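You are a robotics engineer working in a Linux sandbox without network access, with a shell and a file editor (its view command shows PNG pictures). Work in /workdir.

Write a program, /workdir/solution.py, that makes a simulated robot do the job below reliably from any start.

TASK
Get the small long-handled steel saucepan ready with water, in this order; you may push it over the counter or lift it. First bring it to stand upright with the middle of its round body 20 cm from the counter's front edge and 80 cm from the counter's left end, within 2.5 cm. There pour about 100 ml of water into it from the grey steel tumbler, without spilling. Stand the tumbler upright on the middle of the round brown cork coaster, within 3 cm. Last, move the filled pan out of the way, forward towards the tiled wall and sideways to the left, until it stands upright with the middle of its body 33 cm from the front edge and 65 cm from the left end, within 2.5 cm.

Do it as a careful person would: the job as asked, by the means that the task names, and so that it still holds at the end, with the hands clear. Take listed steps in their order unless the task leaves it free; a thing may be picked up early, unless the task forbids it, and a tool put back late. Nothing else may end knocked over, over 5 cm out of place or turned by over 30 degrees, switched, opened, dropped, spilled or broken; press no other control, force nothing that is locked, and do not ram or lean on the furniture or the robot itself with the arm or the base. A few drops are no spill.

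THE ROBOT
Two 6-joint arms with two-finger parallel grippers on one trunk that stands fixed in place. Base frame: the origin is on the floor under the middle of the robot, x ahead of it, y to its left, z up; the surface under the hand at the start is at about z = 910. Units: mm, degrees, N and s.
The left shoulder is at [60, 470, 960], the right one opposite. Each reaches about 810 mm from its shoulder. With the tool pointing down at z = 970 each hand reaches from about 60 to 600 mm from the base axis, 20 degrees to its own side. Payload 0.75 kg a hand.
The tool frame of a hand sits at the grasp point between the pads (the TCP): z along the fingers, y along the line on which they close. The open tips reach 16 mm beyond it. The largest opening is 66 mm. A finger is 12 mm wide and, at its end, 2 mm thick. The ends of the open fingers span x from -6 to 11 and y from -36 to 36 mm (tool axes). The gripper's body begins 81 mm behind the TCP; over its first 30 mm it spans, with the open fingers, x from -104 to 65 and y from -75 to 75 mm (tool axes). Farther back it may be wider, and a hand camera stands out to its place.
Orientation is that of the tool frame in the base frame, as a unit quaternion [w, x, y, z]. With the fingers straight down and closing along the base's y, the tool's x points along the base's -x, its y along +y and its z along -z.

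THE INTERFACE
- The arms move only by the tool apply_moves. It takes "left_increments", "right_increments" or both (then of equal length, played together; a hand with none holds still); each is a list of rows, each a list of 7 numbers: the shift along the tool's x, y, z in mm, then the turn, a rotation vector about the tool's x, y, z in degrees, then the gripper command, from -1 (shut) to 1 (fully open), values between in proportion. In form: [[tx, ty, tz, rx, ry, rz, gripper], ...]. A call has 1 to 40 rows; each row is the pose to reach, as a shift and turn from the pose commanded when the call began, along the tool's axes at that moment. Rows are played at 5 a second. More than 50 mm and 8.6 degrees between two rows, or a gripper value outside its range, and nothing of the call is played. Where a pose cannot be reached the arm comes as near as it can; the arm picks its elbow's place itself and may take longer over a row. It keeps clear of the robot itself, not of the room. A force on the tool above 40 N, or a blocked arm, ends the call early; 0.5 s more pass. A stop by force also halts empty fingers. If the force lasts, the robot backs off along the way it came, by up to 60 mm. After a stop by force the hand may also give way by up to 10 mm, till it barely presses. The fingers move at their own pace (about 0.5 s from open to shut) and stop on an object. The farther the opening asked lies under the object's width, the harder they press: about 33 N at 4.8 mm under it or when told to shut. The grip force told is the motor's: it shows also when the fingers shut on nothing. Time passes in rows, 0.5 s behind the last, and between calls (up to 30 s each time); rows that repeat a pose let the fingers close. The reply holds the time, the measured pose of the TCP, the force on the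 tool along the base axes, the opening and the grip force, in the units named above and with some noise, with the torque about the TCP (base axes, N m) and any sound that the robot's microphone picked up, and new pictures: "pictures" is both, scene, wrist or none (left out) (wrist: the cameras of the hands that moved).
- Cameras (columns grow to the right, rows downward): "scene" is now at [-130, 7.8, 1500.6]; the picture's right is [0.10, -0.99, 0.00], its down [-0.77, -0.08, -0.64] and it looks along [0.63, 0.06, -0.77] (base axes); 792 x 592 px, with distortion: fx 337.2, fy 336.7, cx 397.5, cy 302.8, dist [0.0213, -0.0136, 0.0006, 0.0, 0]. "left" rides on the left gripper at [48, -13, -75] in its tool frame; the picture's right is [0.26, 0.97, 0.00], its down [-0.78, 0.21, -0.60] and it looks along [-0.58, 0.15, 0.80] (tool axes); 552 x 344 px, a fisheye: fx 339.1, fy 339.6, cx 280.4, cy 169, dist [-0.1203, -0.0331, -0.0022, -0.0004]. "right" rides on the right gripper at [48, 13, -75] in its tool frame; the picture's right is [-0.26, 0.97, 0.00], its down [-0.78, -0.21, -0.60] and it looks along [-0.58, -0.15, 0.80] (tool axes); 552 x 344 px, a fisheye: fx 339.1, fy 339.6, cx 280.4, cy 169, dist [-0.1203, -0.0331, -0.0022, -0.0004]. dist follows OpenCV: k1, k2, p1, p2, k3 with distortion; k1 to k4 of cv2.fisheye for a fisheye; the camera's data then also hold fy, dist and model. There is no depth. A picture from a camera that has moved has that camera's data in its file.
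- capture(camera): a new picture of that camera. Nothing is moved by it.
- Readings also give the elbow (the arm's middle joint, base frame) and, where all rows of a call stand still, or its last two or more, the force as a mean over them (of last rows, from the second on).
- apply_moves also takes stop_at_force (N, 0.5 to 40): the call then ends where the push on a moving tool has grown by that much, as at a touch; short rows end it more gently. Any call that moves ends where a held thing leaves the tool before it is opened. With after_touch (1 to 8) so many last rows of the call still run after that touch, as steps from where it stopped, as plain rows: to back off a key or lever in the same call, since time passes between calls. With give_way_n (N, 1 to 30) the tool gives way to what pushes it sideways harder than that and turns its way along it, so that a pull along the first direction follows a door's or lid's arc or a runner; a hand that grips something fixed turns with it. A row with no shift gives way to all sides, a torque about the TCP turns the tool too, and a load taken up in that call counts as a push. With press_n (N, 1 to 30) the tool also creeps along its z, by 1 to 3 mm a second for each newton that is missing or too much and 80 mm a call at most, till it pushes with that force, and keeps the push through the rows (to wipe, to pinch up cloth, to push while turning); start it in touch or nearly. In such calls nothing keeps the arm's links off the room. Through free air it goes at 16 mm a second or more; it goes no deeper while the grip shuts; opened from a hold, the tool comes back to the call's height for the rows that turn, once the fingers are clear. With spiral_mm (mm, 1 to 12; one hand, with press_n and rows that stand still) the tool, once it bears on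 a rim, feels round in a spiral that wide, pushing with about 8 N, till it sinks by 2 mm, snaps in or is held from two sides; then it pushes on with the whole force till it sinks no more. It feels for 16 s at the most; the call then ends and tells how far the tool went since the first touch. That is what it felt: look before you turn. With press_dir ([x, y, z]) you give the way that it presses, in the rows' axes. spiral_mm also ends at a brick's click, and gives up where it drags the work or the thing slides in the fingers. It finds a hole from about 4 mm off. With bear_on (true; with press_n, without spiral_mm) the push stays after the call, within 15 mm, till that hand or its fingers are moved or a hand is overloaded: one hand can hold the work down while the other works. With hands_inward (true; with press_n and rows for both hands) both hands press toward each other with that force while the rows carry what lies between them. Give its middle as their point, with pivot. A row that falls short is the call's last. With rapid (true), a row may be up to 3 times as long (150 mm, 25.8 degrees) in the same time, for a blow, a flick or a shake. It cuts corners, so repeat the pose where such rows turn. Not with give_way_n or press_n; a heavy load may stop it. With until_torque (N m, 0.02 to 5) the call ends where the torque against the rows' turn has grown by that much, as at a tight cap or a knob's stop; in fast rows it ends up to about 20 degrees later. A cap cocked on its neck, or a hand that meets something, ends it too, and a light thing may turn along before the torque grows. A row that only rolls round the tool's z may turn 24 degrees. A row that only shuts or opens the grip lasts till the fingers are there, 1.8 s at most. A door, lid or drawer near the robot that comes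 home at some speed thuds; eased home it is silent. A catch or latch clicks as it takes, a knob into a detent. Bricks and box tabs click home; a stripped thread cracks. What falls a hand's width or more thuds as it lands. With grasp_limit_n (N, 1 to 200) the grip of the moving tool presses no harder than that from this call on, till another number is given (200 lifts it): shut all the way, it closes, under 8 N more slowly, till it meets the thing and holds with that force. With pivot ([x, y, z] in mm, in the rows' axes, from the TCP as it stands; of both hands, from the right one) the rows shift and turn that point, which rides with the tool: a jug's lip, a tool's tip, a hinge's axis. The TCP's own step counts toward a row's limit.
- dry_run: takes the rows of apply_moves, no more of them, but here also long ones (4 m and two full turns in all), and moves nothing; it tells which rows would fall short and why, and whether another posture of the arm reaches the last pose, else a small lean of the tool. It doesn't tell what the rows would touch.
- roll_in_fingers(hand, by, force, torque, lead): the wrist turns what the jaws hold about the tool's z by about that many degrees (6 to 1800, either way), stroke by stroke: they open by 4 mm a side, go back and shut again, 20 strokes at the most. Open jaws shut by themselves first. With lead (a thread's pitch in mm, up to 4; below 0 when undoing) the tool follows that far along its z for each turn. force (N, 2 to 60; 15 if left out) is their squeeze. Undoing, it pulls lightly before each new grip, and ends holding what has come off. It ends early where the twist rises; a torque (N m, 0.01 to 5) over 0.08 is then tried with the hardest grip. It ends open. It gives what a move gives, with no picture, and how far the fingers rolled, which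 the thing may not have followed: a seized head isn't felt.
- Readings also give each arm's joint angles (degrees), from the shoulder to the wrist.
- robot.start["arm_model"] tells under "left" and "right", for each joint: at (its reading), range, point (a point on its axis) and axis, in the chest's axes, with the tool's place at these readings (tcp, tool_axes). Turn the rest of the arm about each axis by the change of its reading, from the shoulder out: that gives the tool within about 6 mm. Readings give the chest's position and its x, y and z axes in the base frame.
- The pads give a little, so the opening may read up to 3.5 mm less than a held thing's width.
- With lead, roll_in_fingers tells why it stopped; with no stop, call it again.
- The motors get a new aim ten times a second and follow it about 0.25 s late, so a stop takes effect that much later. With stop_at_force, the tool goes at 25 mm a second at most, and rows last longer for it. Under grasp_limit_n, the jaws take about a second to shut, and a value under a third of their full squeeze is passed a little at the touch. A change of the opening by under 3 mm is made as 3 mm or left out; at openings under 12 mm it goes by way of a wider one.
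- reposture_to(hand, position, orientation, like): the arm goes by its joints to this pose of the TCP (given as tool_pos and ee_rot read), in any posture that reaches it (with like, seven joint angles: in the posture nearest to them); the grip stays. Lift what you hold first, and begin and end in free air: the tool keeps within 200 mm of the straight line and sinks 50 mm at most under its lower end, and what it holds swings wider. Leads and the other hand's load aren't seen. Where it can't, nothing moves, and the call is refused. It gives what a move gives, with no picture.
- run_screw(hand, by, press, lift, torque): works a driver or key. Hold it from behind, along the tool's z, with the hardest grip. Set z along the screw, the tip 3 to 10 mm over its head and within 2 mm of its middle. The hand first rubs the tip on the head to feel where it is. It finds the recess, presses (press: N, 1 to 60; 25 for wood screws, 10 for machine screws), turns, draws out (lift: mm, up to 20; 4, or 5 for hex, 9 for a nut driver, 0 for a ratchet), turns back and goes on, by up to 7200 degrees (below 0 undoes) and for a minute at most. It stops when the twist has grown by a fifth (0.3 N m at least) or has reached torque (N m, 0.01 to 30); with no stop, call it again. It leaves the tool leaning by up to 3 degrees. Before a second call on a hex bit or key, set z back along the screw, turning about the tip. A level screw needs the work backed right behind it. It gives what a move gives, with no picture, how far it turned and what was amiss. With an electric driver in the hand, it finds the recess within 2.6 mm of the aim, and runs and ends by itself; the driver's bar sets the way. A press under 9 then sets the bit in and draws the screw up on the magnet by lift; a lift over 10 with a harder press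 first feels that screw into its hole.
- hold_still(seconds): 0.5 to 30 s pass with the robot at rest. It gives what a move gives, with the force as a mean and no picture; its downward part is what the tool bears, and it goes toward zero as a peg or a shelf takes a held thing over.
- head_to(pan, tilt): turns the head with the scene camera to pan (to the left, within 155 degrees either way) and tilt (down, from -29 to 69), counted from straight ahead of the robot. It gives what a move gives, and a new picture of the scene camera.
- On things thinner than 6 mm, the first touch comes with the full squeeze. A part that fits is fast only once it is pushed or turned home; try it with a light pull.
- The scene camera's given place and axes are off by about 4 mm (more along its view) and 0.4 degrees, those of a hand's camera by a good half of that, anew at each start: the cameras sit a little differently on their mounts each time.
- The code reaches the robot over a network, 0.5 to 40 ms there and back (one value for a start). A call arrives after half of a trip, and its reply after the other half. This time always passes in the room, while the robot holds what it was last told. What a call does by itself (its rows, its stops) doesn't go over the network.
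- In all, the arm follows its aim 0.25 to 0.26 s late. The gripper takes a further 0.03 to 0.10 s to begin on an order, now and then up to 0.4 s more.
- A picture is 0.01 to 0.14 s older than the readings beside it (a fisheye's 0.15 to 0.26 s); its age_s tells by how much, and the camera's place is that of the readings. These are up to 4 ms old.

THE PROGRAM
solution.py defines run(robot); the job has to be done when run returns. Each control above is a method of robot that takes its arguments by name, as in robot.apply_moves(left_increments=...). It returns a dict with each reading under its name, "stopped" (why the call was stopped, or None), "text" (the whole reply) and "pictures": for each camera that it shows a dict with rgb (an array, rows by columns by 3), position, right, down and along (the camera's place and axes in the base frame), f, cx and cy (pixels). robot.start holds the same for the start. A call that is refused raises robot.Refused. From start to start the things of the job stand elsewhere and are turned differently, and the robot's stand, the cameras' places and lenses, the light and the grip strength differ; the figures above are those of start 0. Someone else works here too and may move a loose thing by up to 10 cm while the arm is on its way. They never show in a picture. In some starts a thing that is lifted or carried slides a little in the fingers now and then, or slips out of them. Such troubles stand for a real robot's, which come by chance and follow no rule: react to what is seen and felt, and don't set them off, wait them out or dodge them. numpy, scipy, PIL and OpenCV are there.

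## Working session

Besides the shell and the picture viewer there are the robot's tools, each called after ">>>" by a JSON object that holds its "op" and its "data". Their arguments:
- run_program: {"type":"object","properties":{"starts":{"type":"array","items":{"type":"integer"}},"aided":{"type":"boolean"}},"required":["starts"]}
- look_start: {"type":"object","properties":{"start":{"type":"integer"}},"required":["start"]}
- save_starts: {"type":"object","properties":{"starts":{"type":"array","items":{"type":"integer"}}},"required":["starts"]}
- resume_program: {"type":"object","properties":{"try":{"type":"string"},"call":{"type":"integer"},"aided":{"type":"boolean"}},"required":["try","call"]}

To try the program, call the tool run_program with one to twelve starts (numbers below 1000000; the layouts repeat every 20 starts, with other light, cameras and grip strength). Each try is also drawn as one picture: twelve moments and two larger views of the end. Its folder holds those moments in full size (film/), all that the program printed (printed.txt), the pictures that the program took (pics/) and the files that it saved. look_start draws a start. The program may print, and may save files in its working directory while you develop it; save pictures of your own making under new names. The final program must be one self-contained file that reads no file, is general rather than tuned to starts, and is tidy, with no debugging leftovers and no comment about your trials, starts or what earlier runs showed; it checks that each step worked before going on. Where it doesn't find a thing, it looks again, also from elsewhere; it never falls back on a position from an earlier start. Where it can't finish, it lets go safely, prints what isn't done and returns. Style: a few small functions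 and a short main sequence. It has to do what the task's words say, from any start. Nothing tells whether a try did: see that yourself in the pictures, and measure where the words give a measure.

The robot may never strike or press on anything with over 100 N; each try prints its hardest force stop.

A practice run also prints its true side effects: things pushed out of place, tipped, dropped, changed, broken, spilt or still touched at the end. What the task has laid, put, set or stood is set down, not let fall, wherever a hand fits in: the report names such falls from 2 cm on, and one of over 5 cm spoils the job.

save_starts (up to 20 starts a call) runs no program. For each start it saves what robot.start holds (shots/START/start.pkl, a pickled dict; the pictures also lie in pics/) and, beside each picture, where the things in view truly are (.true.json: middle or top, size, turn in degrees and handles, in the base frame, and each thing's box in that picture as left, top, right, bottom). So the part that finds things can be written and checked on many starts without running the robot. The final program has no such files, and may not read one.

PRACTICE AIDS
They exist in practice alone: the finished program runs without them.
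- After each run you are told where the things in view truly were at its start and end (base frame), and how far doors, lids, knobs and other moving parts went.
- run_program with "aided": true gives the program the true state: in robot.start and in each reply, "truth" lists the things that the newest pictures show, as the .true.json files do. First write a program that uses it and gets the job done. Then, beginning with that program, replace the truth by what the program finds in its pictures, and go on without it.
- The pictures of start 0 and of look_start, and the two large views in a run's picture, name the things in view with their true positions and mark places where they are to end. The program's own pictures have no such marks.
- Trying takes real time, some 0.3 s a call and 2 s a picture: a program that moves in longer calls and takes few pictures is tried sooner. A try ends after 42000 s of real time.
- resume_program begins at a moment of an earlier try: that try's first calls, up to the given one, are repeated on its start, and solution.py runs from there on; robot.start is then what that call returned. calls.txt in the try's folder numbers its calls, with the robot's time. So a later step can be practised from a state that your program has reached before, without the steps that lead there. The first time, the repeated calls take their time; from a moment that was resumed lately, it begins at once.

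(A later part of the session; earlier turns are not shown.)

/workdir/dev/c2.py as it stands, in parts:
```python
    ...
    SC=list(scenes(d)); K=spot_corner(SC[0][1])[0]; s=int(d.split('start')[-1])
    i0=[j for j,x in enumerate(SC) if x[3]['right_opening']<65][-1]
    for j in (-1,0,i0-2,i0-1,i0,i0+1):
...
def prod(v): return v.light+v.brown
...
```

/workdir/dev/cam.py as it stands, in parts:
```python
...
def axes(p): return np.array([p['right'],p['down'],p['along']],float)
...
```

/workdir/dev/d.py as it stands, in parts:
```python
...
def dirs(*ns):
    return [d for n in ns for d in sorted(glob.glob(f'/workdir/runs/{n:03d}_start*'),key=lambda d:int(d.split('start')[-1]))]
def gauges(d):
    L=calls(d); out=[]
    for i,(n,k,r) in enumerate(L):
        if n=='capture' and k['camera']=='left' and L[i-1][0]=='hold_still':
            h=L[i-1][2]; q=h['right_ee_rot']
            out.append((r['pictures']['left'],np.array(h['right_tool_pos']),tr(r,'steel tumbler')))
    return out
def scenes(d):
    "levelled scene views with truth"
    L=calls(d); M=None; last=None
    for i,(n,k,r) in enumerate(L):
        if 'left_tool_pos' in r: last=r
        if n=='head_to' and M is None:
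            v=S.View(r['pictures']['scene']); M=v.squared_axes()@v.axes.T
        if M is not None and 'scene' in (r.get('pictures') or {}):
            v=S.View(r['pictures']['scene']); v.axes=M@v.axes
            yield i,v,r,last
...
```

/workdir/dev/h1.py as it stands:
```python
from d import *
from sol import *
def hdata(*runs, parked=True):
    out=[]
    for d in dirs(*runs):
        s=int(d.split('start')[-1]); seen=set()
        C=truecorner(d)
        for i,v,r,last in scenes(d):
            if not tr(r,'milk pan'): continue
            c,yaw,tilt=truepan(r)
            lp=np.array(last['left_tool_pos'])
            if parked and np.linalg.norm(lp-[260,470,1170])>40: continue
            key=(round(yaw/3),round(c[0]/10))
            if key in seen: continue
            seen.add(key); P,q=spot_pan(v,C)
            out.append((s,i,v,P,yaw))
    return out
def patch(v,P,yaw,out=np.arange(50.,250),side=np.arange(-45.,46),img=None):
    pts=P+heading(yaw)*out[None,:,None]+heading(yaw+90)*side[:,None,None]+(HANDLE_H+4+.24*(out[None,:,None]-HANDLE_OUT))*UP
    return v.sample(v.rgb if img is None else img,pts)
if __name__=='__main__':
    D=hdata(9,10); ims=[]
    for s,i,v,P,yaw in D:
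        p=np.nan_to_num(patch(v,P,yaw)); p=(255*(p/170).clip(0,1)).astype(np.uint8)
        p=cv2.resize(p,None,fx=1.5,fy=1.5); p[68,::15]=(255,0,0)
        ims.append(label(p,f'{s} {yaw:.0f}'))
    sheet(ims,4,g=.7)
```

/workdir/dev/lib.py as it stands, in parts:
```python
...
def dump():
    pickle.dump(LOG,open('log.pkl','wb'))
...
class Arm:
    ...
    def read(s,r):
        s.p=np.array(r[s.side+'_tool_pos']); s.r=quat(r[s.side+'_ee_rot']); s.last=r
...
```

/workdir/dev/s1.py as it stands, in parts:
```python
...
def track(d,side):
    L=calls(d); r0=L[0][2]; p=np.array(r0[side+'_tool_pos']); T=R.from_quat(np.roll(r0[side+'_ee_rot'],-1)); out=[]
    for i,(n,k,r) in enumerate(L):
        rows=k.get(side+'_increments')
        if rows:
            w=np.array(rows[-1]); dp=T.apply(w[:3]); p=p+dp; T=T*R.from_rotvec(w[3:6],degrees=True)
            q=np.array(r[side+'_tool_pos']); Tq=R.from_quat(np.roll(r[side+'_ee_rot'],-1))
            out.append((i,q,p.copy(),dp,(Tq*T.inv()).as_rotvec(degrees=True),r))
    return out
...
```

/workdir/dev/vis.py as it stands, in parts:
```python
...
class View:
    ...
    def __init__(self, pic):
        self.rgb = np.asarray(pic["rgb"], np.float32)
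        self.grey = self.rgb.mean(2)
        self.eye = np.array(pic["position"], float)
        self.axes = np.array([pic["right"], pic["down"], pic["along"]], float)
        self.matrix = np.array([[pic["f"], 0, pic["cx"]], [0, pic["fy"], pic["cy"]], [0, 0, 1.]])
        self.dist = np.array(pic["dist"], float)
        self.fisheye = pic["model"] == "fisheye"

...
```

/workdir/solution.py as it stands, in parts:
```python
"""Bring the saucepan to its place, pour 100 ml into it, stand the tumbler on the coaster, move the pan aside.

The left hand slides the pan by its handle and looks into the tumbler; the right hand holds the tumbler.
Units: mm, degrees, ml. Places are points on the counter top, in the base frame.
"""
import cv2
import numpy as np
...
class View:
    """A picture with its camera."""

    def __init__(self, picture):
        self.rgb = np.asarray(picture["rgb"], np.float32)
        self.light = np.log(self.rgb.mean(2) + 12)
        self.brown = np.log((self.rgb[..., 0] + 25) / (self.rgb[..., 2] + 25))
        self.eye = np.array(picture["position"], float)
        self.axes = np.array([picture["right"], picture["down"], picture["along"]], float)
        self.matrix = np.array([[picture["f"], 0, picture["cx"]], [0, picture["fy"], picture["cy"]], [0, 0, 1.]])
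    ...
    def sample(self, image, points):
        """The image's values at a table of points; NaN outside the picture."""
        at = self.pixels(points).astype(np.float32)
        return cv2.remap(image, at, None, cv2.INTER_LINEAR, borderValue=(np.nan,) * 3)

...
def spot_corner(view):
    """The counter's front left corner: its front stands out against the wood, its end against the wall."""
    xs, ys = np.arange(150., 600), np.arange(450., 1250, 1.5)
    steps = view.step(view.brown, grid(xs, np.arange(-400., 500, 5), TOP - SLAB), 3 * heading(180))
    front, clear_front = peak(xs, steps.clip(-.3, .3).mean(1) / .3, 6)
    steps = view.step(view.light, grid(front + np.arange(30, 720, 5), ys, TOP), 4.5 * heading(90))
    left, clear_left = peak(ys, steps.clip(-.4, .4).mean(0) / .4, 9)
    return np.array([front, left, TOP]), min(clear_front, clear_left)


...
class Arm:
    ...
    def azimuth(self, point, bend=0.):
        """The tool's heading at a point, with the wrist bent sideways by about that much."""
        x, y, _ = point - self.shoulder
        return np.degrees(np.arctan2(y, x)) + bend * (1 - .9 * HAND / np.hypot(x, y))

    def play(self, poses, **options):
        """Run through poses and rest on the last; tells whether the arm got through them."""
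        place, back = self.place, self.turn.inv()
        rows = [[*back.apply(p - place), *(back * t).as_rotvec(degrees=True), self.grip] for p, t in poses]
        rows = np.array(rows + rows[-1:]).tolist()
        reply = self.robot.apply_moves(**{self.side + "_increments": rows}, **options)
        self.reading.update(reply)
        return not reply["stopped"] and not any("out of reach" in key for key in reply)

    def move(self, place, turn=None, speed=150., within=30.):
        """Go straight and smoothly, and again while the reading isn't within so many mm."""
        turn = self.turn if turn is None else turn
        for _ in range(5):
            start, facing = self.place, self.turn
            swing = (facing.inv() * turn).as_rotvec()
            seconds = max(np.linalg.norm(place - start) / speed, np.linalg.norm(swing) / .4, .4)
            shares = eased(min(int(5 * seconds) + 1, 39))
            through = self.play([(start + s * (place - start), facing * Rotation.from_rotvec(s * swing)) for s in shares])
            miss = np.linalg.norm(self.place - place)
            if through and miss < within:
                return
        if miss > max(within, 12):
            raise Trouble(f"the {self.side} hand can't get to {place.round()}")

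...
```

```bash
cd /workdir/dev; cp sol.py sol_v1.py; cat > sol.py <<'E'
"""Bring the saucepan to its place, pour 100 ml into it, stand the tumbler on the coaster, move the pan aside.

The head's camera finds the things. The right hand holds the tumbler. The left hand slides the pan by its handle,
and its camera reads the water's level in the tumbler.
Units: mm, degrees, ml. A place is a point on the counter top, in the base frame.
"""
import cv2
import numpy as np
from scipy.spatial.transform import Rotation

POUR_AT, END_AT = (200., 800.), (330., 650.)    # the pan's places, from the front edge and from the left end
AMOUNT = 100.

TOP, SLAB, BEVEL = 910., 36., 5.                # the counter
PAN_R, PAN_H = 69.5, 70.                        # the pan's rim
CUP_R, CUP_H, CUP_NECK = 37., 92.5, 87.         # the tumbler's rim, and the height at which its lip flares out
MAT_R, MAT_H = 50., 6.                          # the coaster

HANDLE_OUT, HANDLE_H, HANDLE_PITCH = 140., 71., 65.     # where and how the handle is held
CUP_GRIP, CUP_PITCH, POUR_PITCH = 40., 28., 15.         # where and how the tumbler is held
CARRY_H = 185.
WAIT_AT, GAUGE_AT = np.array([420., -340., TOP]), np.array([235., 165., TOP])   # where the tumbler is held up
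LOOKS = (10, 42), (28, 48), (-8, 50)            # the head's pan and tilt
HAND = 200.                                     # from the wrist to the TCP
UP = np.array([0., 0., 1.])


class Trouble(Exception):
    """A step has to be begun again."""


# ---------------------------------------------------------------- geometry

def heading(angle):
    a = np.radians(angle)
    return np.stack([np.cos(a), np.sin(a), 0 * a], -1)


def unit(v):
    return v / np.linalg.norm(v, axis=-1, keepdims=True)


def apart(a, b):
    return np.linalg.norm((a - b)[:2])


def grid(xs, ys, z):
    return np.stack(np.meshgrid(xs, ys, [z], indexing="ij"), -1)[:, :, 0]


def aim(azimuth, pitch, roll=0.):
    """The tool's orientation; the pitch counts down from level."""
    return Rotation.from_euler("ZYZ", [azimuth, 90 + pitch, roll], degrees=True)


def wall(height):
    """The tumbler's radius."""
    return 27.1 + .069 * height


def volume(level, tilt=0.):
    """The water in the tumbler when it reaches this level on the side that the tumbler is tilted to."""
    height, across = np.meshgrid(np.arange(2.1, CUP_NECK, .2), np.arange(-.99, 1, .02))
    radius = wall(height) - .3
    wet = height - level < np.tan(np.radians(tilt)) * (across * radius - wall(level) + .3)
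    return np.sum(wet * 2 * radius ** 2 * np.sqrt(1 - across ** 2)) * .2 * .02 / 1000


def tilt_that_keeps(amount):
    tilts = np.arange(88., 29, -2)
    return np.interp(amount, [volume(CUP_NECK, tilt) for tilt in tilts], tilts)


# ---------------------------------------------------------------- pictures

class View:
    """A picture with its camera."""

    def __init__(self, picture, mount=np.eye(3)):
        self.rgb = np.asarray(picture["rgb"], np.float32)
        self.light = np.log(self.rgb.mean(2) + 12)
        self.eye = np.array(picture["position"], float)
        self.axes = mount @ [picture["right"], picture["down"], picture["along"]]
        self.matrix = np.array([[picture["f"], 0, picture["cx"]], [0, picture["fy"], picture["cy"]], [0, 0, 1.]])
        self.dist = np.array(picture["dist"], float)
        self.fisheye = picture["model"] == "fisheye"

    def pixels(self, points):
        x, y, z = np.moveaxis((points - self.eye) @ self.axes.T, -1, 0)
        k = self.dist
        if self.fisheye:
            r = np.hypot(x, y) + 1e-9
            t = np.minimum(np.arctan2(r, z), 1.25)
            s = t * np.polyval([*k[::-1], 1], t * t) / r
            u, v = x * s, y * s
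        else:
            x, y = x / np.maximum(z, 1), y / np.maximum(z, 1)
            r2 = np.minimum(x * x + y * y, 3)
            s = np.polyval([k[4], k[1], k[0], 1], r2)
            u = x * s + 2 * k[2] * x * y + k[3] * (r2 + 2 * x * x)
            v = y * s + 2 * k[3] * x * y + k[2] * (r2 + 2 * y * y)
        return np.stack([u, v, np.ones_like(u)], -1) @ self.matrix[:2].T

    def sample(self, image, points):
        """The image's values at a table of points; NaN outside the picture."""
        at = self.pixels(points).astype(np.float32)
        return cv2.remap(image, at, None, cv2.INTER_LINEAR, borderValue=(np.nan,) * 3)

    def step(self, image, points, across):
        return np.nan_to_num(self.sample(image, points + across) - self.sample(image, points - across))

    def mount_error(self):
        """The turn of the scene camera that makes the room's straight lines run along the base axes."""
        ends = cv2.createLineSegmentDetector().detect(self.rgb.mean(2).astype(np.uint8))[0].reshape(-1, 2, 2)
        length = np.linalg.norm(ends[:, 0] - ends[:, 1], axis=1)
        ends, length = ends[length > 15], length[length > 15]
        flat = cv2.undistortPoints(ends.reshape(-1, 1, 2), self.matrix, self.dist).reshape(-1, 2, 2)
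        rays = unit(np.dstack([flat, np.ones((len(flat), 2))]) @ self.axes)
        normal, lever = unit(np.cross(rays[:, 0], rays[:, 1])), np.sqrt(1.01 - rays.mean(1) ** 2)
        turn, each = Rotation.identity(), np.arange(len(ends))
        for width in (.02, .015, .01, .007, .005, .005, .005):
            turned = turn.apply(normal)
            axis = (np.abs(turned) / lever).argmin(1)
            miss = (turned / lever)[each, axis]
            slope = np.cross(turned, np.eye(3)[axis]) / lever[each, axis, None]
            weighted = slope.T * length ** 1.5 / (1 + (miss / width) ** 2) ** 2
            turn = Rotation.from_rotvec(-np.linalg.solve(weighted @ slope + 100 * np.eye(3), weighted @ miss)) * turn
        return turn.apply(self.axes) @ self.axes.T


def peak(values, score, reach):
    """The middle of a score's highest peak, and its height."""
    best = score.argmax()
    weight = (score - score[best] / 2).clip(0) * (np.abs(values - values[best]) <= reach)
    return values @ weight / (weight.sum() + 1e-9), score[best]


# The spot_ and sight_ functions give what they find and its clarity, which is over 1 where it can be trusted.

def spot_corner(view, _):
    """The counter's front left corner: its front stands out against the wood, its end against the wall."""
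    xs, ys = np.arange(150., 600), np.arange(450., 1250, 1.5)
    brown = np.log((view.rgb[..., 0] + 25) / (view.rgb[..., 2] + 25))
    steps = view.step(brown, grid(xs, np.arange(-400., 500, 5), TOP - SLAB), 3 * heading(180))
    front, clear_front = peak(xs, steps.clip(-.3, .3).mean(1) / .3, 6)
    steps = view.step(view.light, grid(front + np.arange(30, 720, 5), ys, TOP), 4.5 * heading(90))
    left, clear_left = peak(ys, steps.clip(-.4, .4).mean(0) / .4, 9)
    return np.array([front, left + BEVEL, TOP]), min(clear_front, clear_left) / .3


def ring_scores(view, image, height, radii, cap, xs, ys):
    """For each middle on a grid: how much higher the image is, all round, at a pair's first radius than its second."""
    cell = xs[1] - xs[0]
    pad = int(np.max(radii) / cell) + 2
    flat = view.sample(image, grid(*(a[0] + cell * np.arange(-pad, len(a) + pad) for a in (xs, ys)), TOP + height))

    def at(offset):
        i, j = np.rint(offset[:2] / cell).astype(int) + pad
        return flat[i:i + len(xs), j:j + len(ys)]

    ways = heading(np.arange(0, 360, 7.5))
    return np.min([sum(np.nan_to_num(at(way * high) - at(way * low)).clip(-cap, cap) for way in ways)
                   for high, low in radii], 0) / (cap * len(ways))


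def spot_round(view, corner, image, height, radii, cap, least):
    xs, ys = corner[0] + np.arange(30., 560, 2), corner[1] - np.arange(1400., 330, -2)
    score = ring_scores(view, image, height, radii, cap, xs, ys)
    i, j = np.unravel_index(score.argmax(), score.shape)
    xs, ys = xs[i] + np.arange(-8, 8.1, .5), ys[j] + np.arange(-8, 8.1, .5)
    fine = ring_scores(view, image, height, radii, 3 * cap, xs, ys)
    weight = (fine - .8 * fine.max()).clip(0) + 1e-9
    return np.tensordot(weight, grid(xs, ys, TOP), 2) / weight.sum(), score.max() / least


def spot_pan(view, corner):
    """A bright bowl on the dark counter."""
    return spot_round(view, corner, view.light, PAN_H, [(PAN_R - 3, PAN_R + 4), (PAN_R - 25, PAN_R + 15)], .5, .5)


def spot_tumbler(view, corner, base=0.):
    """A bright ring with a dark inside."""
    radii = [(CUP_R - 1.5, CUP_R + 4.5), (CUP_R - 1.5, CUP_R - 10.5)]
    return spot_round(view, corner, view.light, base + CUP_H, radii, .4, .52)


def spot_coaster(view, corner):
    """A brown disc."""
    return spot_round(view, corner, view.rgb[..., 0] - view.rgb[..., 2], MAT_H / 2, [(MAT_R - 6, MAT_R + 6)], 30, .5)


def spot_handle(view, _, pan):
    """The way that the pan's dark handle points: it begins with a bright ferrule and ends with a hole."""
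    ways, light = np.arange(360.), cv2.GaussianBlur(view.light, (0, 0), .7)

    def at(outs, across, height):
        along = heading(ways)[:, None] * np.reshape(outs, (-1, 1))
        return view.sample(light, pan + along + heading(ways + 90)[:, None] * across + height * UP)

    around = at([98, 104, 110], -5, 64), at([80, 84, 88], 17, 54), at([80, 84, 88], -17, 54)
    ferrule = np.nan_to_num(at([76, 80, 84], 0, 54).mean(1) - np.mean(around, 2).max(0))
    outs = np.arange(200., 214, 2)
    around = [at(outs + x, y, 105) for x, y, _ in 8 * heading(np.arange(0, 360, 60))]
    hole = np.nan_to_num(np.min(around, 0) - at(outs, 0, 105)).max(1)
    ferrule = np.max([np.roll(ferrule, shift) for shift in range(-4, 5)], 0)
    return peak(ways, np.sqrt(ferrule.clip(0, .5) * hole.clip(0)) / .25, 3)


def search(edges, spread, wide):
    """Cross-entropy search about zero for the sharpest steps, which edges(tries, width) gives at ever less width."""
    def score(tries, width):
        steps = np.hstack(edges(tries, width)).mean(2)
        return np.mean(steps / (np.abs(steps) + 12), 1)

    random = np.random.default_rng(0)
    mean, scatter = np.zeros(len(spread)), np.diag(np.square(spread))
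    for width in np.geomspace(wide, .7, 30):
        tries = random.multivariate_normal(mean, scatter, 500)
        best = tries[score(tries, width).argsort()[-40:]]
        scatter = (scatter + (best - mean).T @ (best - mean) / len(best)) / 2
        mean = best.mean(0)
    return mean, score(mean[None], .7)[0]


def on_tumbler(view, middle, tries, height, radius, angle):
    """For each try (a shift of the tumbler's middle at the grip's height, and a lean): points on it, the outward
    directions there, and its axis. Angles count from the camera's side."""
    middle = middle + tries[:, None, :3]
    axis = unit(np.c_[tries[:, 3:], np.ones(len(tries))])[:, None]
    side = unit(np.cross(axis, view.eye - middle))
    out = heading(angle)[:, :1] * np.cross(side, axis) + heading(angle)[:, 1:2] * side
    return middle + axis * np.reshape(height - CUP_GRIP, (-1, 1)) + out * np.reshape(radius, (-1, 1)), out, axis


def sight_outline(view, middle):
    """The tumbler's middle, seen from the side: by its flanks, its foot and the dark band under its lip."""
    heights, arc = np.tile(np.linspace(6, 82, 24), 2), np.linspace(-60, 60, 12)
    graze = np.degrees(np.arccos(wall(heights) / max(apart(view.eye, middle), 50))) * np.repeat([1, -1], 24)

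    def edges(tries, width):
        points, out, axis = on_tumbler(view, middle, tries, heights, wall(heights) + .3, graze)
        steps = [np.abs(view.step(view.rgb, points, out * width))]
        for height, radius, lighter in ((1.2, 24.5, -1), (CUP_NECK, 32.5, -1), (CUP_H, CUP_R, 1)):
            points = on_tumbler(view, middle, tries, height, radius, arc)[0]
            steps.append(view.step(view.rgb, points, axis * lighter * width))
        return steps

    fit, score = search(edges, (12, 12, 8, .04, .04), 4)
    return middle + fit[:3], score / .52


def sight_level(view, middle, highest):
    """The water's level, seen from above: the bright lip gives the pose, and the far wall is lighter under water."""
    def edges(tries, width):
        rim, out, _ = on_tumbler(view, middle, tries, CUP_H, CUP_R, np.arange(0., 360, 7.5))
        neck, far, axis = on_tumbler(view, middle, tries, CUP_NECK + .5, 32.8, np.linspace(100, 260, 24))
        return view.step(view.rgb, rim, -out * width), view.step(view.rgb, neck, (axis + far) * width * .7)

    fit, score = search(edges, (14, 14, 10, .06, .06), 6)
    heights, arc = np.arange(3., highest + 2, .25), np.arange(160., 206, 1.5)
    lines = np.vstack([on_tumbler(view, middle, fit[None], h, wall(h) - .3, arc)[0] for h in heights])
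    dark = np.percentile(np.nan_to_num(view.sample(view.rgb, lines)).mean(2), 25, axis=1) + 1
    level, contrast = peak(heights[8:-8], (dark[:-16] - dark[16:]) / np.median(dark[:36]), 3)
    return level, min(score / .58, contrast / .13)


# ---------------------------------------------------------------- the arms

class Arm:
    """One arm. Every move starts from the newest reading, so what the soft joints sag is made up."""

    def __init__(self, robot, reading, side, shoulder_y):
        self.robot, self.reading, self.side = robot, reading, side
        self.shoulder = np.array([60., shoulder_y, 960.])
        self.grip = 1.

    @property
    def place(self):
        return np.array(self.reading[self.side + "_tool_pos"], float)

    @property
    def turn(self):
        return Rotation.from_quat(np.roll(self.reading[self.side + "_ee_rot"], -1))

    @property
    def holding(self):
        return self.grip < 0 and self.reading[self.side + "_opening"] > 12

    def azimuth(self, point, bend=0.):
        """The tool's heading at a point, with the wrist bent sideways by about that much."""
        x, y, _ = point - self.shoulder
        return np.degrees(np.arctan2(y, x)) + bend * (1 - .9 * HAND / np.hypot(x, y))

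    def view(self):
        return View(self.robot.capture(camera=self.side)["pictures"][self.side])

    def glide(self, place, turn, seconds):
        """One smooth, straight move; tells whether the arm got through it."""
        back = self.turn.inv()
        whole = np.r_[back.apply(place - self.place), (back * turn).as_rotvec(degrees=True)]
        shares = (1 - np.cos(np.linspace(0, np.pi, min(int(5 * seconds) + 2, 40))[1:])) / 2
        rows = [[*(share * whole).tolist(), self.grip] for share in [*shares, 1.]]
        reply = self.robot.apply_moves(**{self.side + "_increments": rows})
        self.reading.update(reply)
        if self.grip < 0 and not self.holding:
            raise Trouble(f"the {self.side} hand holds nothing")
        return not reply["stopped"] and not any("out of reach" in key for key in reply)

    def move(self, place, turn=None, speed=100., within=30.):
        """Go there, and again while the reading isn't within so many mm."""
        turn = self.turn if turn is None else turn
        for _ in range(4):
            swing = (self.turn.inv() * turn).magnitude()
            through = self.glide(place, turn, max(np.linalg.norm(place - self.place) / speed, swing / .4, .4))
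            miss = np.linalg.norm(self.place - place)
            if through and miss < within:
                return
        if miss > max(within, 15):
            raise Trouble(f"the {self.side} hand can't get to {place.round()}")

    def fingers(self, grip):
        self.grip = grip
        self.glide(self.place, self.turn, .8)

    def take(self, width):
        self.fingers(-1.)
        if abs(self.reading[self.side + "_opening"] - width) > 7:
            self.fingers(1.)
            raise Trouble(f"the {self.side} hand has a wrong grip")

    def touch_down(self, expected):
        """Sink in small steps until the hand stops following near the expected height, then ease the push."""
        heights = [np.inf, np.inf, self.place[2]]
        while heights[-3] - heights[-1] > 3.5 or heights[-1] > expected + 14:
            if len(heights) > 17:
                raise Trouble(f"the {self.side} hand doesn't feel the counter where it should be")
            self.glide(self.place - 5 * UP, self.turn, 0.)
            heights.append(self.place[2])
        self.glide(self.place + 7 * UP, self.turn, 0.)

    def park(self):
        """Open, back away from what is near, and go out of the head camera's way."""
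        home = self.shoulder + [200, 0, 210]
        if self.grip < 1:
            self.fingers(1.)
        if self.place[2] < TOP + 140:
            self.move(self.place - self.turn.apply(100 * UP) + 10 * UP, speed=50)
        if np.linalg.norm(self.place - home) > 30:
            self.move(home, aim(0, 90), speed=150)


# ---------------------------------------------------------------- the job

class Job:
    """Each step tells whether it finds its aim reached; if not, it works towards it."""

    def __init__(self, robot):
        self.robot, self.reading = robot, dict(robot.start)
        self.left, self.right = Arm(robot, self.reading, "left", 470.), Arm(robot, self.reading, "right", -470.)
        self.mount, self.corner = np.eye(3), None
        self.grip_height = CUP_GRIP
        self.levels = []

    def achieve(self, step):
        for _ in range(6):
            try:
                self.clear_view()
                if step():
                    return True
            except (Trouble, self.robot.Refused) as why:
                print("Trouble:", why)
        return False

    def clear_view(self):
        self.left.park()
        if self.right.holding:
            self.carry(WAIT_AT)
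        else:
            self.right.park()

    def look(self, pan, tilt):
        self.reading.update(self.robot.head_to(pan=pan, tilt=tilt))
        return View(self.reading["pictures"]["scene"], self.mount)

    def find(self, spot, *details):
        for look in LOOKS:
            found, clarity = spot(self.look(*look), self.corner, *details)
            if clarity > 1:
                return found
        raise Trouble(f"can't see the {spot.__name__[5:]}")

    def confirm(self, spot, place):
        if apart(self.find(spot), place) > 15:
            raise Trouble(f"the {spot.__name__[5:]} has moved")

    def survey(self):
        self.mount = self.look(*LOOKS[0]).mount_error() @ self.mount
        self.corner = self.find(spot_corner)
        return True

    # The pan

    def take_handle(self, pan):
        way = self.find(spot_handle, pan)
        place, turn = pan + HANDLE_OUT * heading(way) + HANDLE_H * UP, aim(way + 180, HANDLE_PITCH)
        for back, within in ((115, 30), (55, 6)):
            self.left.move(place - turn.apply(back * UP), turn, speed=130, within=within)
            self.confirm(spot_pan, pan)
        self.left.move(place, turn, speed=60, within=4)
        self.left.take(27)
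        return way

    def slide_pan(self, measures):
        """Slide the pan to a place, turning its handle towards the shoulder."""
        arm, goal = self.left, self.corner + [measures[0], -measures[1], 0]
        pan = self.find(spot_pan)
        if apart(pan, goal) < 11:
            return True
        swing = (arm.azimuth(goal) - self.take_handle(pan)) % 360 - 180
        height = arm.place[2] + 3
        for _ in range(3):
            pan = self.find(spot_pan)
            if apart(pan, goal) < 5:
                break
            lever, facing = arm.place - pan, arm.turn
            for share in np.linspace(0, 1, int(max(apart(goal, pan) / 50, abs(swing) / 15)) + 2)[1:]:
                spin = Rotation.from_euler("z", share * swing, degrees=True)
                place = pan + share * (goal - pan) + spin.apply(lever)
                arm.move(np.r_[place[:2], height], spin * facing, speed=40)
            swing = 0.
        return False

    # The tumbler

    def upright(self, place, height, short=0., bend=None):
        """The right hand's pose for the upright tumbler over a place, or so much short of it."""
        bend = np.interp(apart(place, self.right.shoulder), [650, 740], [20, 4]) if bend is None else bend
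        way = self.right.azimuth(place, bend)
        return place + height * UP - short * heading(way), aim(way, CUP_PITCH)

    def take_tumbler(self):
        arm = self.right
        place = self.find(spot_tumbler)
        for height, within in ((CARRY_H, 30), (CUP_GRIP + 12, 6)):
            arm.move(*self.upright(place, height, 80), within=within)
            self.confirm(spot_tumbler, place)
        middle, turn = self.upright(place, CUP_GRIP)
        ahead = unit(turn.apply(UP) * [1, 1, 0])
        for stops in ((60, 36), (0,)):
            middle, clarity = sight_outline(arm.view(), middle)
            if clarity < 1:
                raise Trouble("the tumbler isn't in front of the hand")
            for short in stops:
                arm.move(middle - short * ahead, turn, speed=40)
        arm.take(2 * wall(CUP_GRIP))
        self.grip_height = arm.place[2] - TOP

    def carry(self, place, short=0., bend=None):
        """Raise the tumbler clear of the pan and its handle, then take it over a place."""
        arm = self.right
        if arm.place[2] < TOP + CARRY_H - 12:
            arm.move(np.r_[arm.place[:2], TOP + CARRY_H], speed=60, within=10)
        arm.move(*self.upright(place, CARRY_H, short, bend), within=10)

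    def set_down(self, place, base):
        self.right.move(*self.upright(place, base + self.grip_height + 25), speed=50, within=5)
        self.right.touch_down(TOP + base + self.grip_height)
        self.right.park()

    def gauge(self):
        """Show the tumbler to the left hand's camera; gives the water in it."""
        self.carry(GAUGE_AT, bend=0.)
        middle = self.right.place
        for aside, above in ((0, 164), (12, 150), (-12, 170)):
            way = self.left.azimuth(middle) + aside
            self.left.move(middle + above * UP - 60 * heading(way), aim(way, 84), speed=150, within=8)
            self.robot.hold_still(seconds=1)
            level, clarity = sight_level(self.left.view(), middle, self.levels[-1] + 3 if self.levels else 80)
            if clarity > 1:
                self.levels.append(level)
                return volume(level)
        raise Trouble("can't see the water in the tumbler")

    def tip(self, pan, tilt):
        """Roll the tumbler to a tilt with its lip over the pan, and back; gives the tilt that was read."""
        arm, pitches = self.right, np.radians([CUP_PITCH, POUR_PITCH])
        way = arm.azimuth(pan, -24)

        def pose(lean, height):
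            roll = np.arccos((np.cos(np.radians(lean)) - np.sin(pitches).prod()) / np.cos(pitches).prod())
            place = pan + 8 * heading(way) - 72 * heading(way + 90) + height * UP
            return place, aim(way, POUR_PITCH, -np.degrees(roll))

        arm.move(*pose(20, CARRY_H))
        arm.move(*pose(20, 165), within=6)
        self.confirm(spot_pan, pan)
        arm.glide(*pose(tilt, 145), 6.)
        self.robot.hold_still(seconds=1.5)
        axis = (arm.turn * aim(0, CUP_PITCH).inv()).apply(UP)
        arm.move(*pose(20, CARRY_H), within=12)
        return np.degrees(np.arccos(axis[2]))

    # The steps

    def bring_pan(self):
        """The tumbler is taken up first, as it may stand in the pan's way."""
        if not self.right.holding:
            self.take_tumbler()
            return False
        return self.slide_pan(POUR_AT)

    def pour(self):
        """Pour most of the water by the tumbler's shape, then the rest by what that tilt has really kept."""
        if not self.bring_pan():
            return False
        pan = self.find(spot_pan)
        kept, lag = self.gauge(), 6.
        full = volume(self.levels[0])
        for share in (.85, 1., 1., 1.):
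            if full - kept > .94 * AMOUNT:
                return True
            tilt = self.tip(pan, tilt_that_keeps(full - share * AMOUNT - lag))
            kept = self.gauge()
            lag = kept - volume(CUP_NECK, tilt)
        return False

    def stand_tumbler(self):
        mat = self.find(spot_coaster)
        if self.right.holding:
            for height, short in ((CARRY_H, 110), (110, 30)):
                self.right.move(*self.upright(mat, height, short))
                self.confirm(spot_coaster, mat)
            self.set_down(mat, MAT_H)
        elif apart(self.find(spot_tumbler, MAT_H), mat) < 20:
            return True
        else:
            self.take_tumbler()
        return False

    def move_pan_aside(self):
        return self.slide_pan(END_AT) and self.stand_tumbler()

    def let_go(self):
        if self.right.holding:
            self.set_down(WAIT_AT, 0.)
        return True


def run(robot):
    job = Job(robot)
    steps = [job.survey, job.bring_pan, job.pour, job.stand_tumbler, job.move_pan_aside]
    while steps and job.achieve(steps[0]):
        steps.pop(0)
    if steps:
        job.achieve(job.let_go)
        print("Not done:", ", ".join(step.__name__.replace("_", " ") for step in steps))
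    else:
        print(f"Done, with {volume(job.levels[0]) - volume(job.levels[-1]):.0f} ml in the pan.")
E
cat > wrap.py <<'E'


# ======================= development wrapper =======================
import pickle as _pk, traceback as _tb, builtins as _b, functools as _ft
np.set_printoptions(precision=1, suppress=True, linewidth=250)
_LOG = []; _F = [None]
def note(*a):
    _b.print('   ##', *a, file=_F[0]); _LOG.append(('note', a, {}))
def print(*a):
    _b.print(*a); note('PRINT', *a)
def _watch(f):
    @_ft.wraps(f)
    def g(*a):
        r = f(*a); note(f.__name__, np.round(r[0], 1), round(float(r[1]), 2)); return r
    return g
for _n in [n for n in globals() if n.startswith(('spot_', 'sight_')) and n != 'spot_round']: globals()[_n] = _watch(globals()[_n])
def _mark(name):
    f = getattr(Job, name)
    @_ft.wraps(f)
    def g(s, *a, **k):
        note('>' + name, *a); r = f(s, *a, **k)
        if r is not None: note('<' + name, r)
        return r
    setattr(Job, name, g)
for _n in ('take_tumbler', 'take_handle', 'gauge', 'tip', 'set_down', 'slide_pan', 'stand_tumbler'): _mark(_n)
def _tr(r, n):
    for t in r.get('truth', []):
        if t['name'] == n: return t
class _Proxy:
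    def __init__(s, robot):
        s._r = robot; s.start = robot.start; s.Refused = robot.Refused; _LOG.append(('start', {}, robot.start))
    def __getattr__(s, name):
        def call(**k):
            r = getattr(s._r, name)(**k); _LOG.append((name, k, r))
            line = f"{len([l for l in _LOG if l[0]!='note'])-1:3d} {name[:5]}"
            for side in ('left', 'right'):
                rows = k.get(side + '_increments')
                if rows or (name == 'hold_still' and side == 'right'):
                    line += f" t={r['time_s']:.0f} {side[0]} n={len(rows or [])} p={np.round(r[side+'_tool_pos']).astype(int).tolist()} q={np.delete(np.round(r[side+'_joint angles']),2).astype(int).tolist()} F={np.linalg.norm(r[side+'_wrist_force']):.0f} op={r[side+'_opening']}".replace(', ', ',')
            if name == 'capture': line += ' ' + k['camera']
            if 'pictures' in r and r['pictures']:
                for n, l in (('milk pan', 'P'), ('steel tumbler', 'T'), ('coaster', 'M')):
                    t = _tr(r, n)
                    if t:
                        c = np.array(t['centre'])
                        if l == 'P': c = c - 74.5 * heading(t['yaw']) - 3 * heading(t['yaw'] - 90)
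                        line += f" {l}={c.round().astype(int).tolist()}".replace(', ', ',') + (f" y{t['yaw']:.0f}" if l == 'P' else '') + (f" t{t['tilt']}" if l != 'M' else '')
            if r.get('stopped'): line += ' STOP ' + r['stopped'][:110]
            for key in r:
                if 'reach' in key or 'short' in key or 'sound' in key or 'heard' in key: line += f' !!{key}: {str(r[key])[:150]}'
            _b.print(line, file=_F[0]); return r
        return call
_run = run
def run(robot):
    _F[0] = open('out.txt', 'w')
    try: _run(_Proxy(robot))
    except Exception: _b.print(_tb.format_exc(), file=_F[0]); _b.print(_tb.format_exc()[-300:])
    finally: _F[0].close(); _pk.dump(_LOG, open('log.pkl', 'wb'))
E
sed -i 's/M=v.squared_axes()@v.axes.T/M=v.mount_error()/' d.py
python - <<'E'
from d import *
from sol import *
import time
from h1 import hdata
for s,i,v,P,yaw in hdata(9,10):
    w,c=spot_handle(v,None,P); print('%d:%d %.1f %.2f'%(s,yaw,w-yaw,c),end=' | ')
print()
for d in dirs(9,10,12):
    hi=80; o=[]
    for p,tcp,t in gauges(d):
        t0=time.time(); h,c=sight_level(View(p),tcp,hi); o.append('%.1f (%.2f) %.0f'%(h,c,volume(h))); hi=h+3
    print(d[-7:],o,round(time.time()-t0,2))
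t0=time.time(); print(tilt_that_keeps(46),time.time()-t0)
E
```

```text
0:90 2.0 1.51 | 0:134 2.0 1.82 | 0:153 1.7 1.53 | 1:90 1.8 2.14 | 1:134 2.0 2.42 | 1:153 1.7 1.77 | 5:90 3.1 1.50 | 5:137 1.4 1.52 | 5:151 1.6 1.12 | 7:90 1.7 1.64 | 7:142 2.0 2.11 | 7:162 1.0 1.14 | 7:159 1.8 0.86 | 8:90 2.0 1.68 | 8:128 1.9 2.18 | 8:150 1.9 1.84 | 11:90 1.6 1.99 | 11:122 1.7 2.12 | 11:118 17.2 0.88 | 11:138 1.6 1.61 | 13:90 2.0 1.87 | 13:132 1.3 1.81 | 13:129 6.8 1.49 | 13:150 2.0 1.25 | 15:90 2.3 1.41 | 15:132 1.3 2.20 | 15:148 2.4 1.53 | 18:90 2.0 1.93 | 18:143 2.0 1.98 | 18:160 1.7 1.30 | 
_start0 ['54.5 (1.32) 137', '31.2 (1.32) 72', '18.3 (1.30) 38'] 0.18
_start1 ['49.4 (1.36) 122', '20.9 (1.38) 45', '8.0 (1.33) 14'] 0.18
_start5 ['56.2 (1.47) 142', '27.7 (1.43) 62', '17.0 (1.43) 36'] 0.19
_start7 ['53.0 (1.29) 132', '24.4 (1.31) 54', '12.3 (1.33) 24'] 0.19
_start8 ['56.2 (1.41) 142', '34.8 (1.36) 81', '20.9 (1.38) 45'] 0.19
start11 ['60.7 (1.46) 155', '29.3 (0.80) 67', '21.9 (1.23) 48'] 0.2
start13 ['52.0 (1.27) 129', '33.5 (1.31) 78', '14.2 (0.94) 29'] 0.19
start15 ['59.7 (1.24) 152', '34.9 (1.16) 81', '21.6 (1.13) 47'] 0.18
start18 ['59.1 (1.29) 150', '33.0 (1.31) 76', '20.3 (1.31) 44'] 0.19
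_start7 ['28.3 (1.21) 64'] 0.21
68.0135376541472 0.008136749267578125
```

```bash
cd /workdir; sed -i 's/y, 105) for x/y, 99) for x/; s/at(outs, 0, 105)/at(outs, 0, 99)/; s/for _ in range(6):/for _ in range(8):/' dev/sol.py; cat dev/sol.py dev/wrap.py > solution.py; python -c "import ast;ast.parse(open('solution.py').read())"
```

```text
(no output)
```

>>> {"op": "run_program", "data": {"starts": [2,4,9,12,16,17,19,11], "aided": true}}

```text
start 2: the program ran to its end; ended at 218 s after 115 calls; force stops 0; side effects: none; picture: runs/013_start2/film.png
truly, at the start (base frame, mm): milk pan middle [372.0, 292.0, 959.0], turned 90.0 degrees; granite counter top [620.0, -150.0, 910.0], turned -90.0 degrees; steel tumbler middle [358.0, -249.0, 957.0], turned 127.0 degrees; coaster middle [640.0, -165.0, 913.0], turned 99.0 degrees; kitchen scale tare button middle [528.0, 309.0, 929.0], slid to -0.0 (shut 0.0, open 2.0); teaspoon middle [605.0, -455.0, 918.0], turned 6.0 degrees; kitchen scale middle [610.0, 370.0, 919.0], turned -86.0 degrees
truly, at the end (base frame, mm): milk pan middle [493.0, 193.0, 959.0], turned 147.0 degrees; granite counter top [620.0, -150.0, 910.0], turned -90.0 degrees; steel tumbler middle [639.0, -150.0, 963.0], turned 121.0 degrees; coaster middle [640.0, -165.0, 913.0], turned 99.0 degrees; kitchen scale tare button middle [528.0, 309.0, 929.0], slid to -0.0 (shut 0.0, open 2.0); mortar middle [590.0, 610.0, 955.0], turned -90.0 degrees; kitchen scale middle [610.0, 370.0, 919.0], turned -86.0 degrees
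truly, parts that move: kitchen scale tare button slides from 0 (shut) to 2 (open) mm: -0 at the start, -0 to -0 on the way, -0 at the end; top drawer slides from 0 (shut) to 475 (open) mm: 0 at the start, 0 to 0 on the way, 0 at the end; kettle switch turns from 0 (shut) to 14 (open) degrees: 0 at the start, 0 to 0 on the way, 0 at the end; second drawer slides from 0 (shut) to 475 (open) mm: 0 at the start, 0 to 0 on the way, 0 at the end; grinder dial turns from 0 (shut) to 144 (open) degrees: 0 at the start, 0 to 0 on the way, 0 at the end; kettle lid turns from 0 (shut) to 82 (open) degrees: -0 at the start, -0 to -0 on the way, -0 at the end
Done, with 100 ml in the pan.

start 4: the program crashed; ended at 234 s after 127 calls; force stops 0; side effects: none; picture: runs/013_start4/film.png
truly, at the start (base frame, mm): milk pan middle [331.0, 230.0, 959.0], turned 90.0 degrees; granite counter top [620.0, -50.0, 910.0], turned -90.0 degrees; steel tumbler middle [409.0, -177.0, 957.0], turned 141.0 degrees; coaster middle [664.0, -121.0, 913.0], turned 99.0 degrees; teaspoon middle [605.0, -355.0, 918.0], turned 6.0 degrees; tea strainer middle [635.0, -520.0, 934.0], turned -2.0 degrees
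truly, at the end (base frame, mm): milk pan middle [489.0, 281.0, 959.0], turned 159.0 degrees; granite counter top [620.0, -50.0, 910.0], turned -90.0 degrees; steel tumbler middle [671.0, -113.0, 963.0], turned 124.0 degrees; coaster middle [664.0, -121.0, 913.0], turned 99.0 degrees; kitchen scale tare button middle [528.0, 409.0, 929.0], slid to -0.0 (shut 0.0, open 2.0); kitchen scale middle [610.0, 470.0, 919.0], turned -86.0 degrees
truly, parts that move: kitchen scale tare button slides from 0 (shut) to 2 (open) mm: -0 at the start, -0 to -0 on the way, -0 at the end; kettle switch turns from 0 (shut) to 14 (open) degrees: 0 at the start, 0 to 0 on the way, 0 at the end; grinder dial turns from 0 (shut) to 144 (open) degrees: 0 at the start, 0 to 0 on the way, 0 at the end; top drawer slides from 0 (shut) to 475 (open) mm: 0 at the start, 0 to 0 on the way, 0 at the end; second drawer slides from 0 (shut) to 475 (open) mm: 0 at the start, 0 to 0 on the way, 0 at the end; kettle lid turns from 0 (shut) to 82 (open) degrees: -0 at the start, -0 to -0 on the way, -0 at the end
Trouble: the pan has moved
Done, with 106 ml in the pan.
Traceback (most recent call last):
  File "solution.py", line 616, in run
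    finally: _F[0].close(); _pk.dump(_LOG, open('log.pkl', 'wb'))
                            ~~~~~~~~^^^^^^^^^^^^^^^^^^^^^^^^^^^^^
_pickle.PicklingError: Can't pickle <class '<run_path>.Trouble'>: import of module '<run_path>' failed

start 9: the program ran to its end; ended at 224 s after 120 calls; force stops 0; side effects: none; picture: runs/013_start9/film.png
truly, at the start (base frame, mm): milk pan middle [347.0, 181.0, 959.0], turned 90.0 degrees; granite counter top [620.0, -250.0, 910.0], turned -90.0 degrees; steel tumbler middle [437.0, -335.0, 957.0], turned 70.0 degrees; coaster middle [618.0, -225.0, 913.0], turned 167.0 degrees; mortar middle [590.0, 510.0, 955.0], turned -90.0 degrees; kitchen scale tare button middle [528.0, 209.0, 929.0], slid to -0.0 (shut 0.0, open 2.0); pestle middle [610.0, 625.0, 929.0], turned -2.0 degrees; top drawer middle [472.0, 390.0, 779.0], slid to 0.0 (shut 0.0, open 475.0)
truly, at the end (base frame, mm): milk pan middle [495.0, 109.0, 959.0], turned 141.0 degrees; granite counter top [620.0, -250.0, 910.0], turned -90.0 degrees; steel tumbler middle [633.0, -226.0, 963.0], turned 77.0 degrees; coaster middle [618.0, -225.0, 913.0], turned 167.0 degrees; mortar middle [590.0, 510.0, 955.0], turned -90.0 degrees
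truly, parts that move: kitchen scale tare button slides from 0 (shut) to 2 (open) mm: -0 at the start, -0 to -0 on the way, -0 at the end; top drawer slides from 0 (shut) to 475 (open) mm: 0 at the start, 0 to 0 on the way, 0 at the end; kettle switch turns from 0 (shut) to 14 (open) degrees: 0 at the start, 0 to 0 on the way, 0 at the end; grinder dial turns from 0 (shut) to 144 (open) degrees: 0 at the start, 0 to 0 on the way, 0 at the end; kettle lid turns from 0 (shut) to 82 (open) degrees: -0 at the start, -0 to -0 on the way, -0 at the end; second drawer slides from 0 (shut) to 475 (open) mm: 0 at the start, 0 to 0 on the way, 0 at the end
Done, with 99 ml in the pan.

start 12: the program crashed; ended at 52 s after 32 calls; force stops 0; side effects: none; picture: runs/013_start12/film.png
truly, at the start (base frame, mm): milk pan middle [299.0, 255.0, 959.0], turned 90.0 degrees; granite counter top [620.0, -150.0, 910.0], turned -90.0 degrees; steel tumbler middle [490.0, -239.0, 957.0], turned 81.0 degrees; coaster middle [635.0, -244.0, 913.0], turned 166.0 degrees; kitchen scale tare button middle [528.0, 309.0, 929.0], slid to -0.0 (shut 0.0, open 2.0)
truly, at the end (base frame, mm): milk pan middle [299.0, 255.0, 959.0], turned 90.0 degrees; granite counter top [620.0, -150.0, 910.0], turned -90.0 degrees; steel tumbler middle [490.0, -239.0, 957.0], turned 81.0 degrees; coaster middle [635.0, -244.0, 913.0], turned 166.0 degrees; kitchen scale tare button middle [528.0, 309.0, 929.0], slid to -0.0 (shut 0.0, open 2.0); mortar middle [590.0, 610.0, 955.0], turned -90.0 degrees; kitchen scale middle [610.0, 370.0, 919.0], turned -86.0 degrees; top drawer middle [472.0, 490.0, 779.0], slid to 0.0 (shut 0.0, open 475.0)
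truly, parts that move: kitchen scale tare button slides from 0 (shut) to 2 (open) mm: -0 at the start, -0 to -0 on the way, -0 at the end; top drawer slides from 0 (shut) to 475 (open) mm: 0 at the start, 0 to 0 on the way, 0 at the end; kettle switch turns from 0 (shut) to 14 (open) degrees: 0 at the start, 0 to 0 on the way, 0 at the end
Trouble: can't see the tumbler
Trouble: can't see the tumbler
Trouble: can't see the tumbler
Trouble: can't see the tumbler
Trouble: can't see the tumbler
Trouble: can't see the tumbler
Trouble: can't see the tumbler
Trouble: can't see the tumbler
Not done: bring pan, pour, stand tumbler, move pan aside
Traceback (most recent call last):
  File "solution.py", line 616, in run
    finally: _F[0].close(); _pk.dump(_LOG, open('log.pkl', 'wb'))
                            ~~~~~~~~^^^^^^^^^^^^^^^^^^^^^^^^^^^^^
_pickle.PicklingError: Can't pickle <class '<run_path>.Trouble'>: import of module '<run_path>' failed

start 16: the program ran to its end; ended at 222 s after 116 calls; force stops 0; side effects: none; picture: runs/013_start16/film.png
truly, at the start (base frame, mm): milk pan middle [308.0, 167.0, 959.0], turned 90.0 degrees; granite counter top [620.0, -250.0, 910.0], turned -90.0 degrees; steel tumbler middle [406.0, -225.0, 957.0], turned 85.0 degrees; coaster middle [612.0, -389.0, 913.0], turned 159.0 degrees; mortar middle [590.0, 510.0, 955.0], turned -90.0 degrees; kitchen scale tare button middle [528.0, 209.0, 929.0], slid to -0.0 (shut 0.0, open 2.0); pestle middle [610.0, 625.0, 929.0], turned -2.0 degrees; top drawer middle [472.0, 390.0, 779.0], slid to 0.0 (shut 0.0, open 475.0)
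truly, at the end (base frame, mm): milk pan middle [503.0, 104.0, 959.0], turned 140.0 degrees; granite counter top [620.0, -250.0, 910.0], turned -90.0 degrees; steel tumbler middle [611.0, -402.0, 963.0], turned 49.0 degrees; coaster middle [612.0, -389.0, 913.0], turned 159.0 degrees; mortar middle [590.0, 510.0, 955.0], turned -90.0 degrees; kitchen scale tare button middle [528.0, 209.0, 929.0], slid to -0.0 (shut 0.0, open 2.0)
truly, parts that move: kitchen scale tare button slides from 0 (shut) to 2 (open) mm: -0 at the start, -0 to -0 on the way, -0 at the end; top drawer slides from 0 (shut) to 475 (open) mm: 0 at the start, 0 to 0 on the way, 0 at the end; kettle switch turns from 0 (shut) to 14 (open) degrees: 0 at the start, 0 to 0 on the way, 0 at the end; grinder dial turns from 0 (shut) to 144 (open) degrees: 0 at the start, 0 to 0 on the way, 0 at the end; kettle lid turns from 0 (shut) to 82 (open) degrees: -0 at the start, -0 to -0 on the way, -0 at the end; second drawer slides from 0 (shut) to 475 (open) mm: 0 at the start, 0 to 0 on the way, 0 at the end
Done, with 99 ml in the pan.

start 17: the program crashed; ended at 231 s after 121 calls; force stops 0; side effects: none; picture: runs/013_start17/film.png
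truly, at the start (base frame, mm): milk pan middle [358.0, 253.0, 959.0], turned 90.0 degrees; granite counter top [620.0, 0.0, 910.0], turned -90.0 degrees; steel tumbler middle [352.0, 8.0, 957.0], turned -176.0 degrees; coaster middle [652.0, -100.0, 913.0], turned -8.0 degrees; tea strainer middle [635.0, -470.0, 934.0], turned -2.0 degrees; kitchen scale tare button middle [528.0, 459.0, 929.0], slid to -0.0 (shut 0.0, open 2.0); teaspoon middle [605.0, -305.0, 918.0], turned 6.0 degrees
truly, at the end (base frame, mm): milk pan middle [483.0, 334.0, 959.0], turned 162.0 degrees; granite counter top [620.0, 0.0, 910.0], turned -90.0 degrees; steel tumbler middle [662.0, -102.0, 963.0], turned 151.0 degrees; coaster middle [652.0, -100.0, 913.0], turned -8.0 degrees; kitchen scale tare button middle [528.0, 459.0, 929.0], slid to -0.0 (shut 0.0, open 2.0); kitchen scale middle [610.0, 520.0, 919.0], turned -86.0 degrees
truly, parts that move: kitchen scale tare button slides from 0 (shut) to 2 (open) mm: -0 at the start, -0 to -0 on the way, -0 at the end; kettle switch turns from 0 (shut) to 14 (open) degrees: 0 at the start, 0 to 0 on the way, 0 at the end; grinder dial turns from 0 (shut) to 144 (open) degrees: 0 at the start, 0 to 0 on the way, 0 at the end; top drawer slides from 0 (shut) to 475 (open) mm: 0 at the start, 0 to 0 on the way, 0 at the end; second drawer slides from 0 (shut) to 475 (open) mm: 0 at the start, 0 to 0 on the way, 0 at the end; narrow unit drawer slides from 0 (shut) to 475 (open) mm: 0 at the start, 0 to 0 on the way, 0 at the end; kettle lid turns from 0 (shut) to 82 (open) degrees: -0 at the start, -0 to -0 on the way, -0 at the end
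Trouble: the pan has moved
Done, with 103 ml in the pan.
Traceback (most recent call last):
  File "solution.py", line 616, in run
    finally: _F[0].close(); _pk.dump(_LOG, open('log.pkl', 'wb'))
                            ~~~~~~~~^^^^^^^^^^^^^^^^^^^^^^^^^^^^^
_pickle.PicklingError: Can't pickle <class '<run_path>.Trouble'>: import of module '<run_path>' failed

start 19: the program ran to its end; ended at 226 s after 116 calls; force stops 0; side effects: none; picture: runs/013_start19/film.png
truly, at the start (base frame, mm): milk pan middle [450.0, 162.0, 959.0], turned 90.0 degrees; granite counter top [720.0, -250.0, 910.0], turned -90.0 degrees; steel tumbler middle [509.0, -277.0, 957.0], turned -14.0 degrees; coaster middle [705.0, -291.0, 913.0], turned -125.0 degrees
truly, at the end (base frame, mm): milk pan middle [597.0, 93.0, 959.0], turned 146.0 degrees; granite counter top [720.0, -250.0, 910.0], turned -90.0 degrees; steel tumbler middle [714.0, -294.0, 963.0], turned -20.0 degrees; coaster middle [705.0, -291.0, 913.0], turned -125.0 degrees
truly, parts that move: kettle switch turns from 0 (shut) to 14 (open) degrees: 0 at the start, 0 to 0 on the way, 0 at the end; grinder dial turns from 0 (shut) to 144 (open) degrees: 0 at the start, 0 to 0 on the way, 0 at the end; kettle lid turns from 0 (shut) to 82 (open) degrees: -0 at the start, -0 to -0 on the way, -0 at the end; kitchen scale tare button slides from 0 (shut) to 2 (open) mm: -0 at the start, -0 to -0 on the way, -0 at the end; top drawer slides from 0 (shut) to 475 (open) mm: 0 at the start, 0 to 0 on the way, 0 at the end; second drawer slides from 0 (shut) to 475 (open) mm: 0 at the start, 0 to 0 on the way, 0 at the end
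Done, with 105 ml in the pan.

start 11: the program ran to its end; ended at 230 s after 122 calls; force stops 0; side effects: none; picture: runs/013_start11/film.png
truly, at the start (base frame, mm): milk pan middle [308.0, 189.0, 959.0], turned 90.0 degrees; granite counter top [620.0, -250.0, 910.0], turned -90.0 degrees; steel tumbler middle [404.0, -365.0, 957.0], turned 105.0 degrees; coaster middle [639.0, -232.0, 913.0], turned -100.0 degrees; mortar middle [590.0, 510.0, 955.0], turned -90.0 degrees; kitchen scale tare button middle [528.0, 209.0, 929.0], slid to -0.0 (shut 0.0, open 2.0); pestle middle [610.0, 625.0, 929.0], turned -2.0 degrees; top drawer middle [472.0, 390.0, 779.0], slid to 0.0 (shut 0.0, open 475.0)
truly, at the end (base frame, mm): milk pan middle [502.0, 105.0, 959.0], turned 138.0 degrees; granite counter top [620.0, -250.0, 910.0], turned -90.0 degrees; steel tumbler middle [648.0, -240.0, 963.0], turned 117.0 degrees; coaster middle [639.0, -232.0, 913.0], turned -100.0 degrees; mortar middle [590.0, 510.0, 955.0], turned -90.0 degrees
truly, parts that move: kitchen scale tare button slides from 0 (shut) to 2 (open) mm: -0 at the start, -0 to -0 on the way, -0 at the end; top drawer slides from 0 (shut) to 475 (open) mm: 0 at the start, 0 to 0 on the way, 0 at the end; kettle switch turns from 0 (shut) to 14 (open) degrees: 0 at the start, 0 to 0 on the way, 0 at the end; grinder dial turns from 0 (shut) to 144 (open) degrees: 0 at the start, 0 to 0 on the way, 0 at the end; second drawer slides from 0 (shut) to 475 (open) mm: 0 at the start, 0 to 0 on the way, 0 at the end; kettle lid turns from 0 (shut) to 82 (open) degrees: -0 at the start, -0 to -0 on the way, -0 at the end
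Done, with 107 ml in the pan.
```

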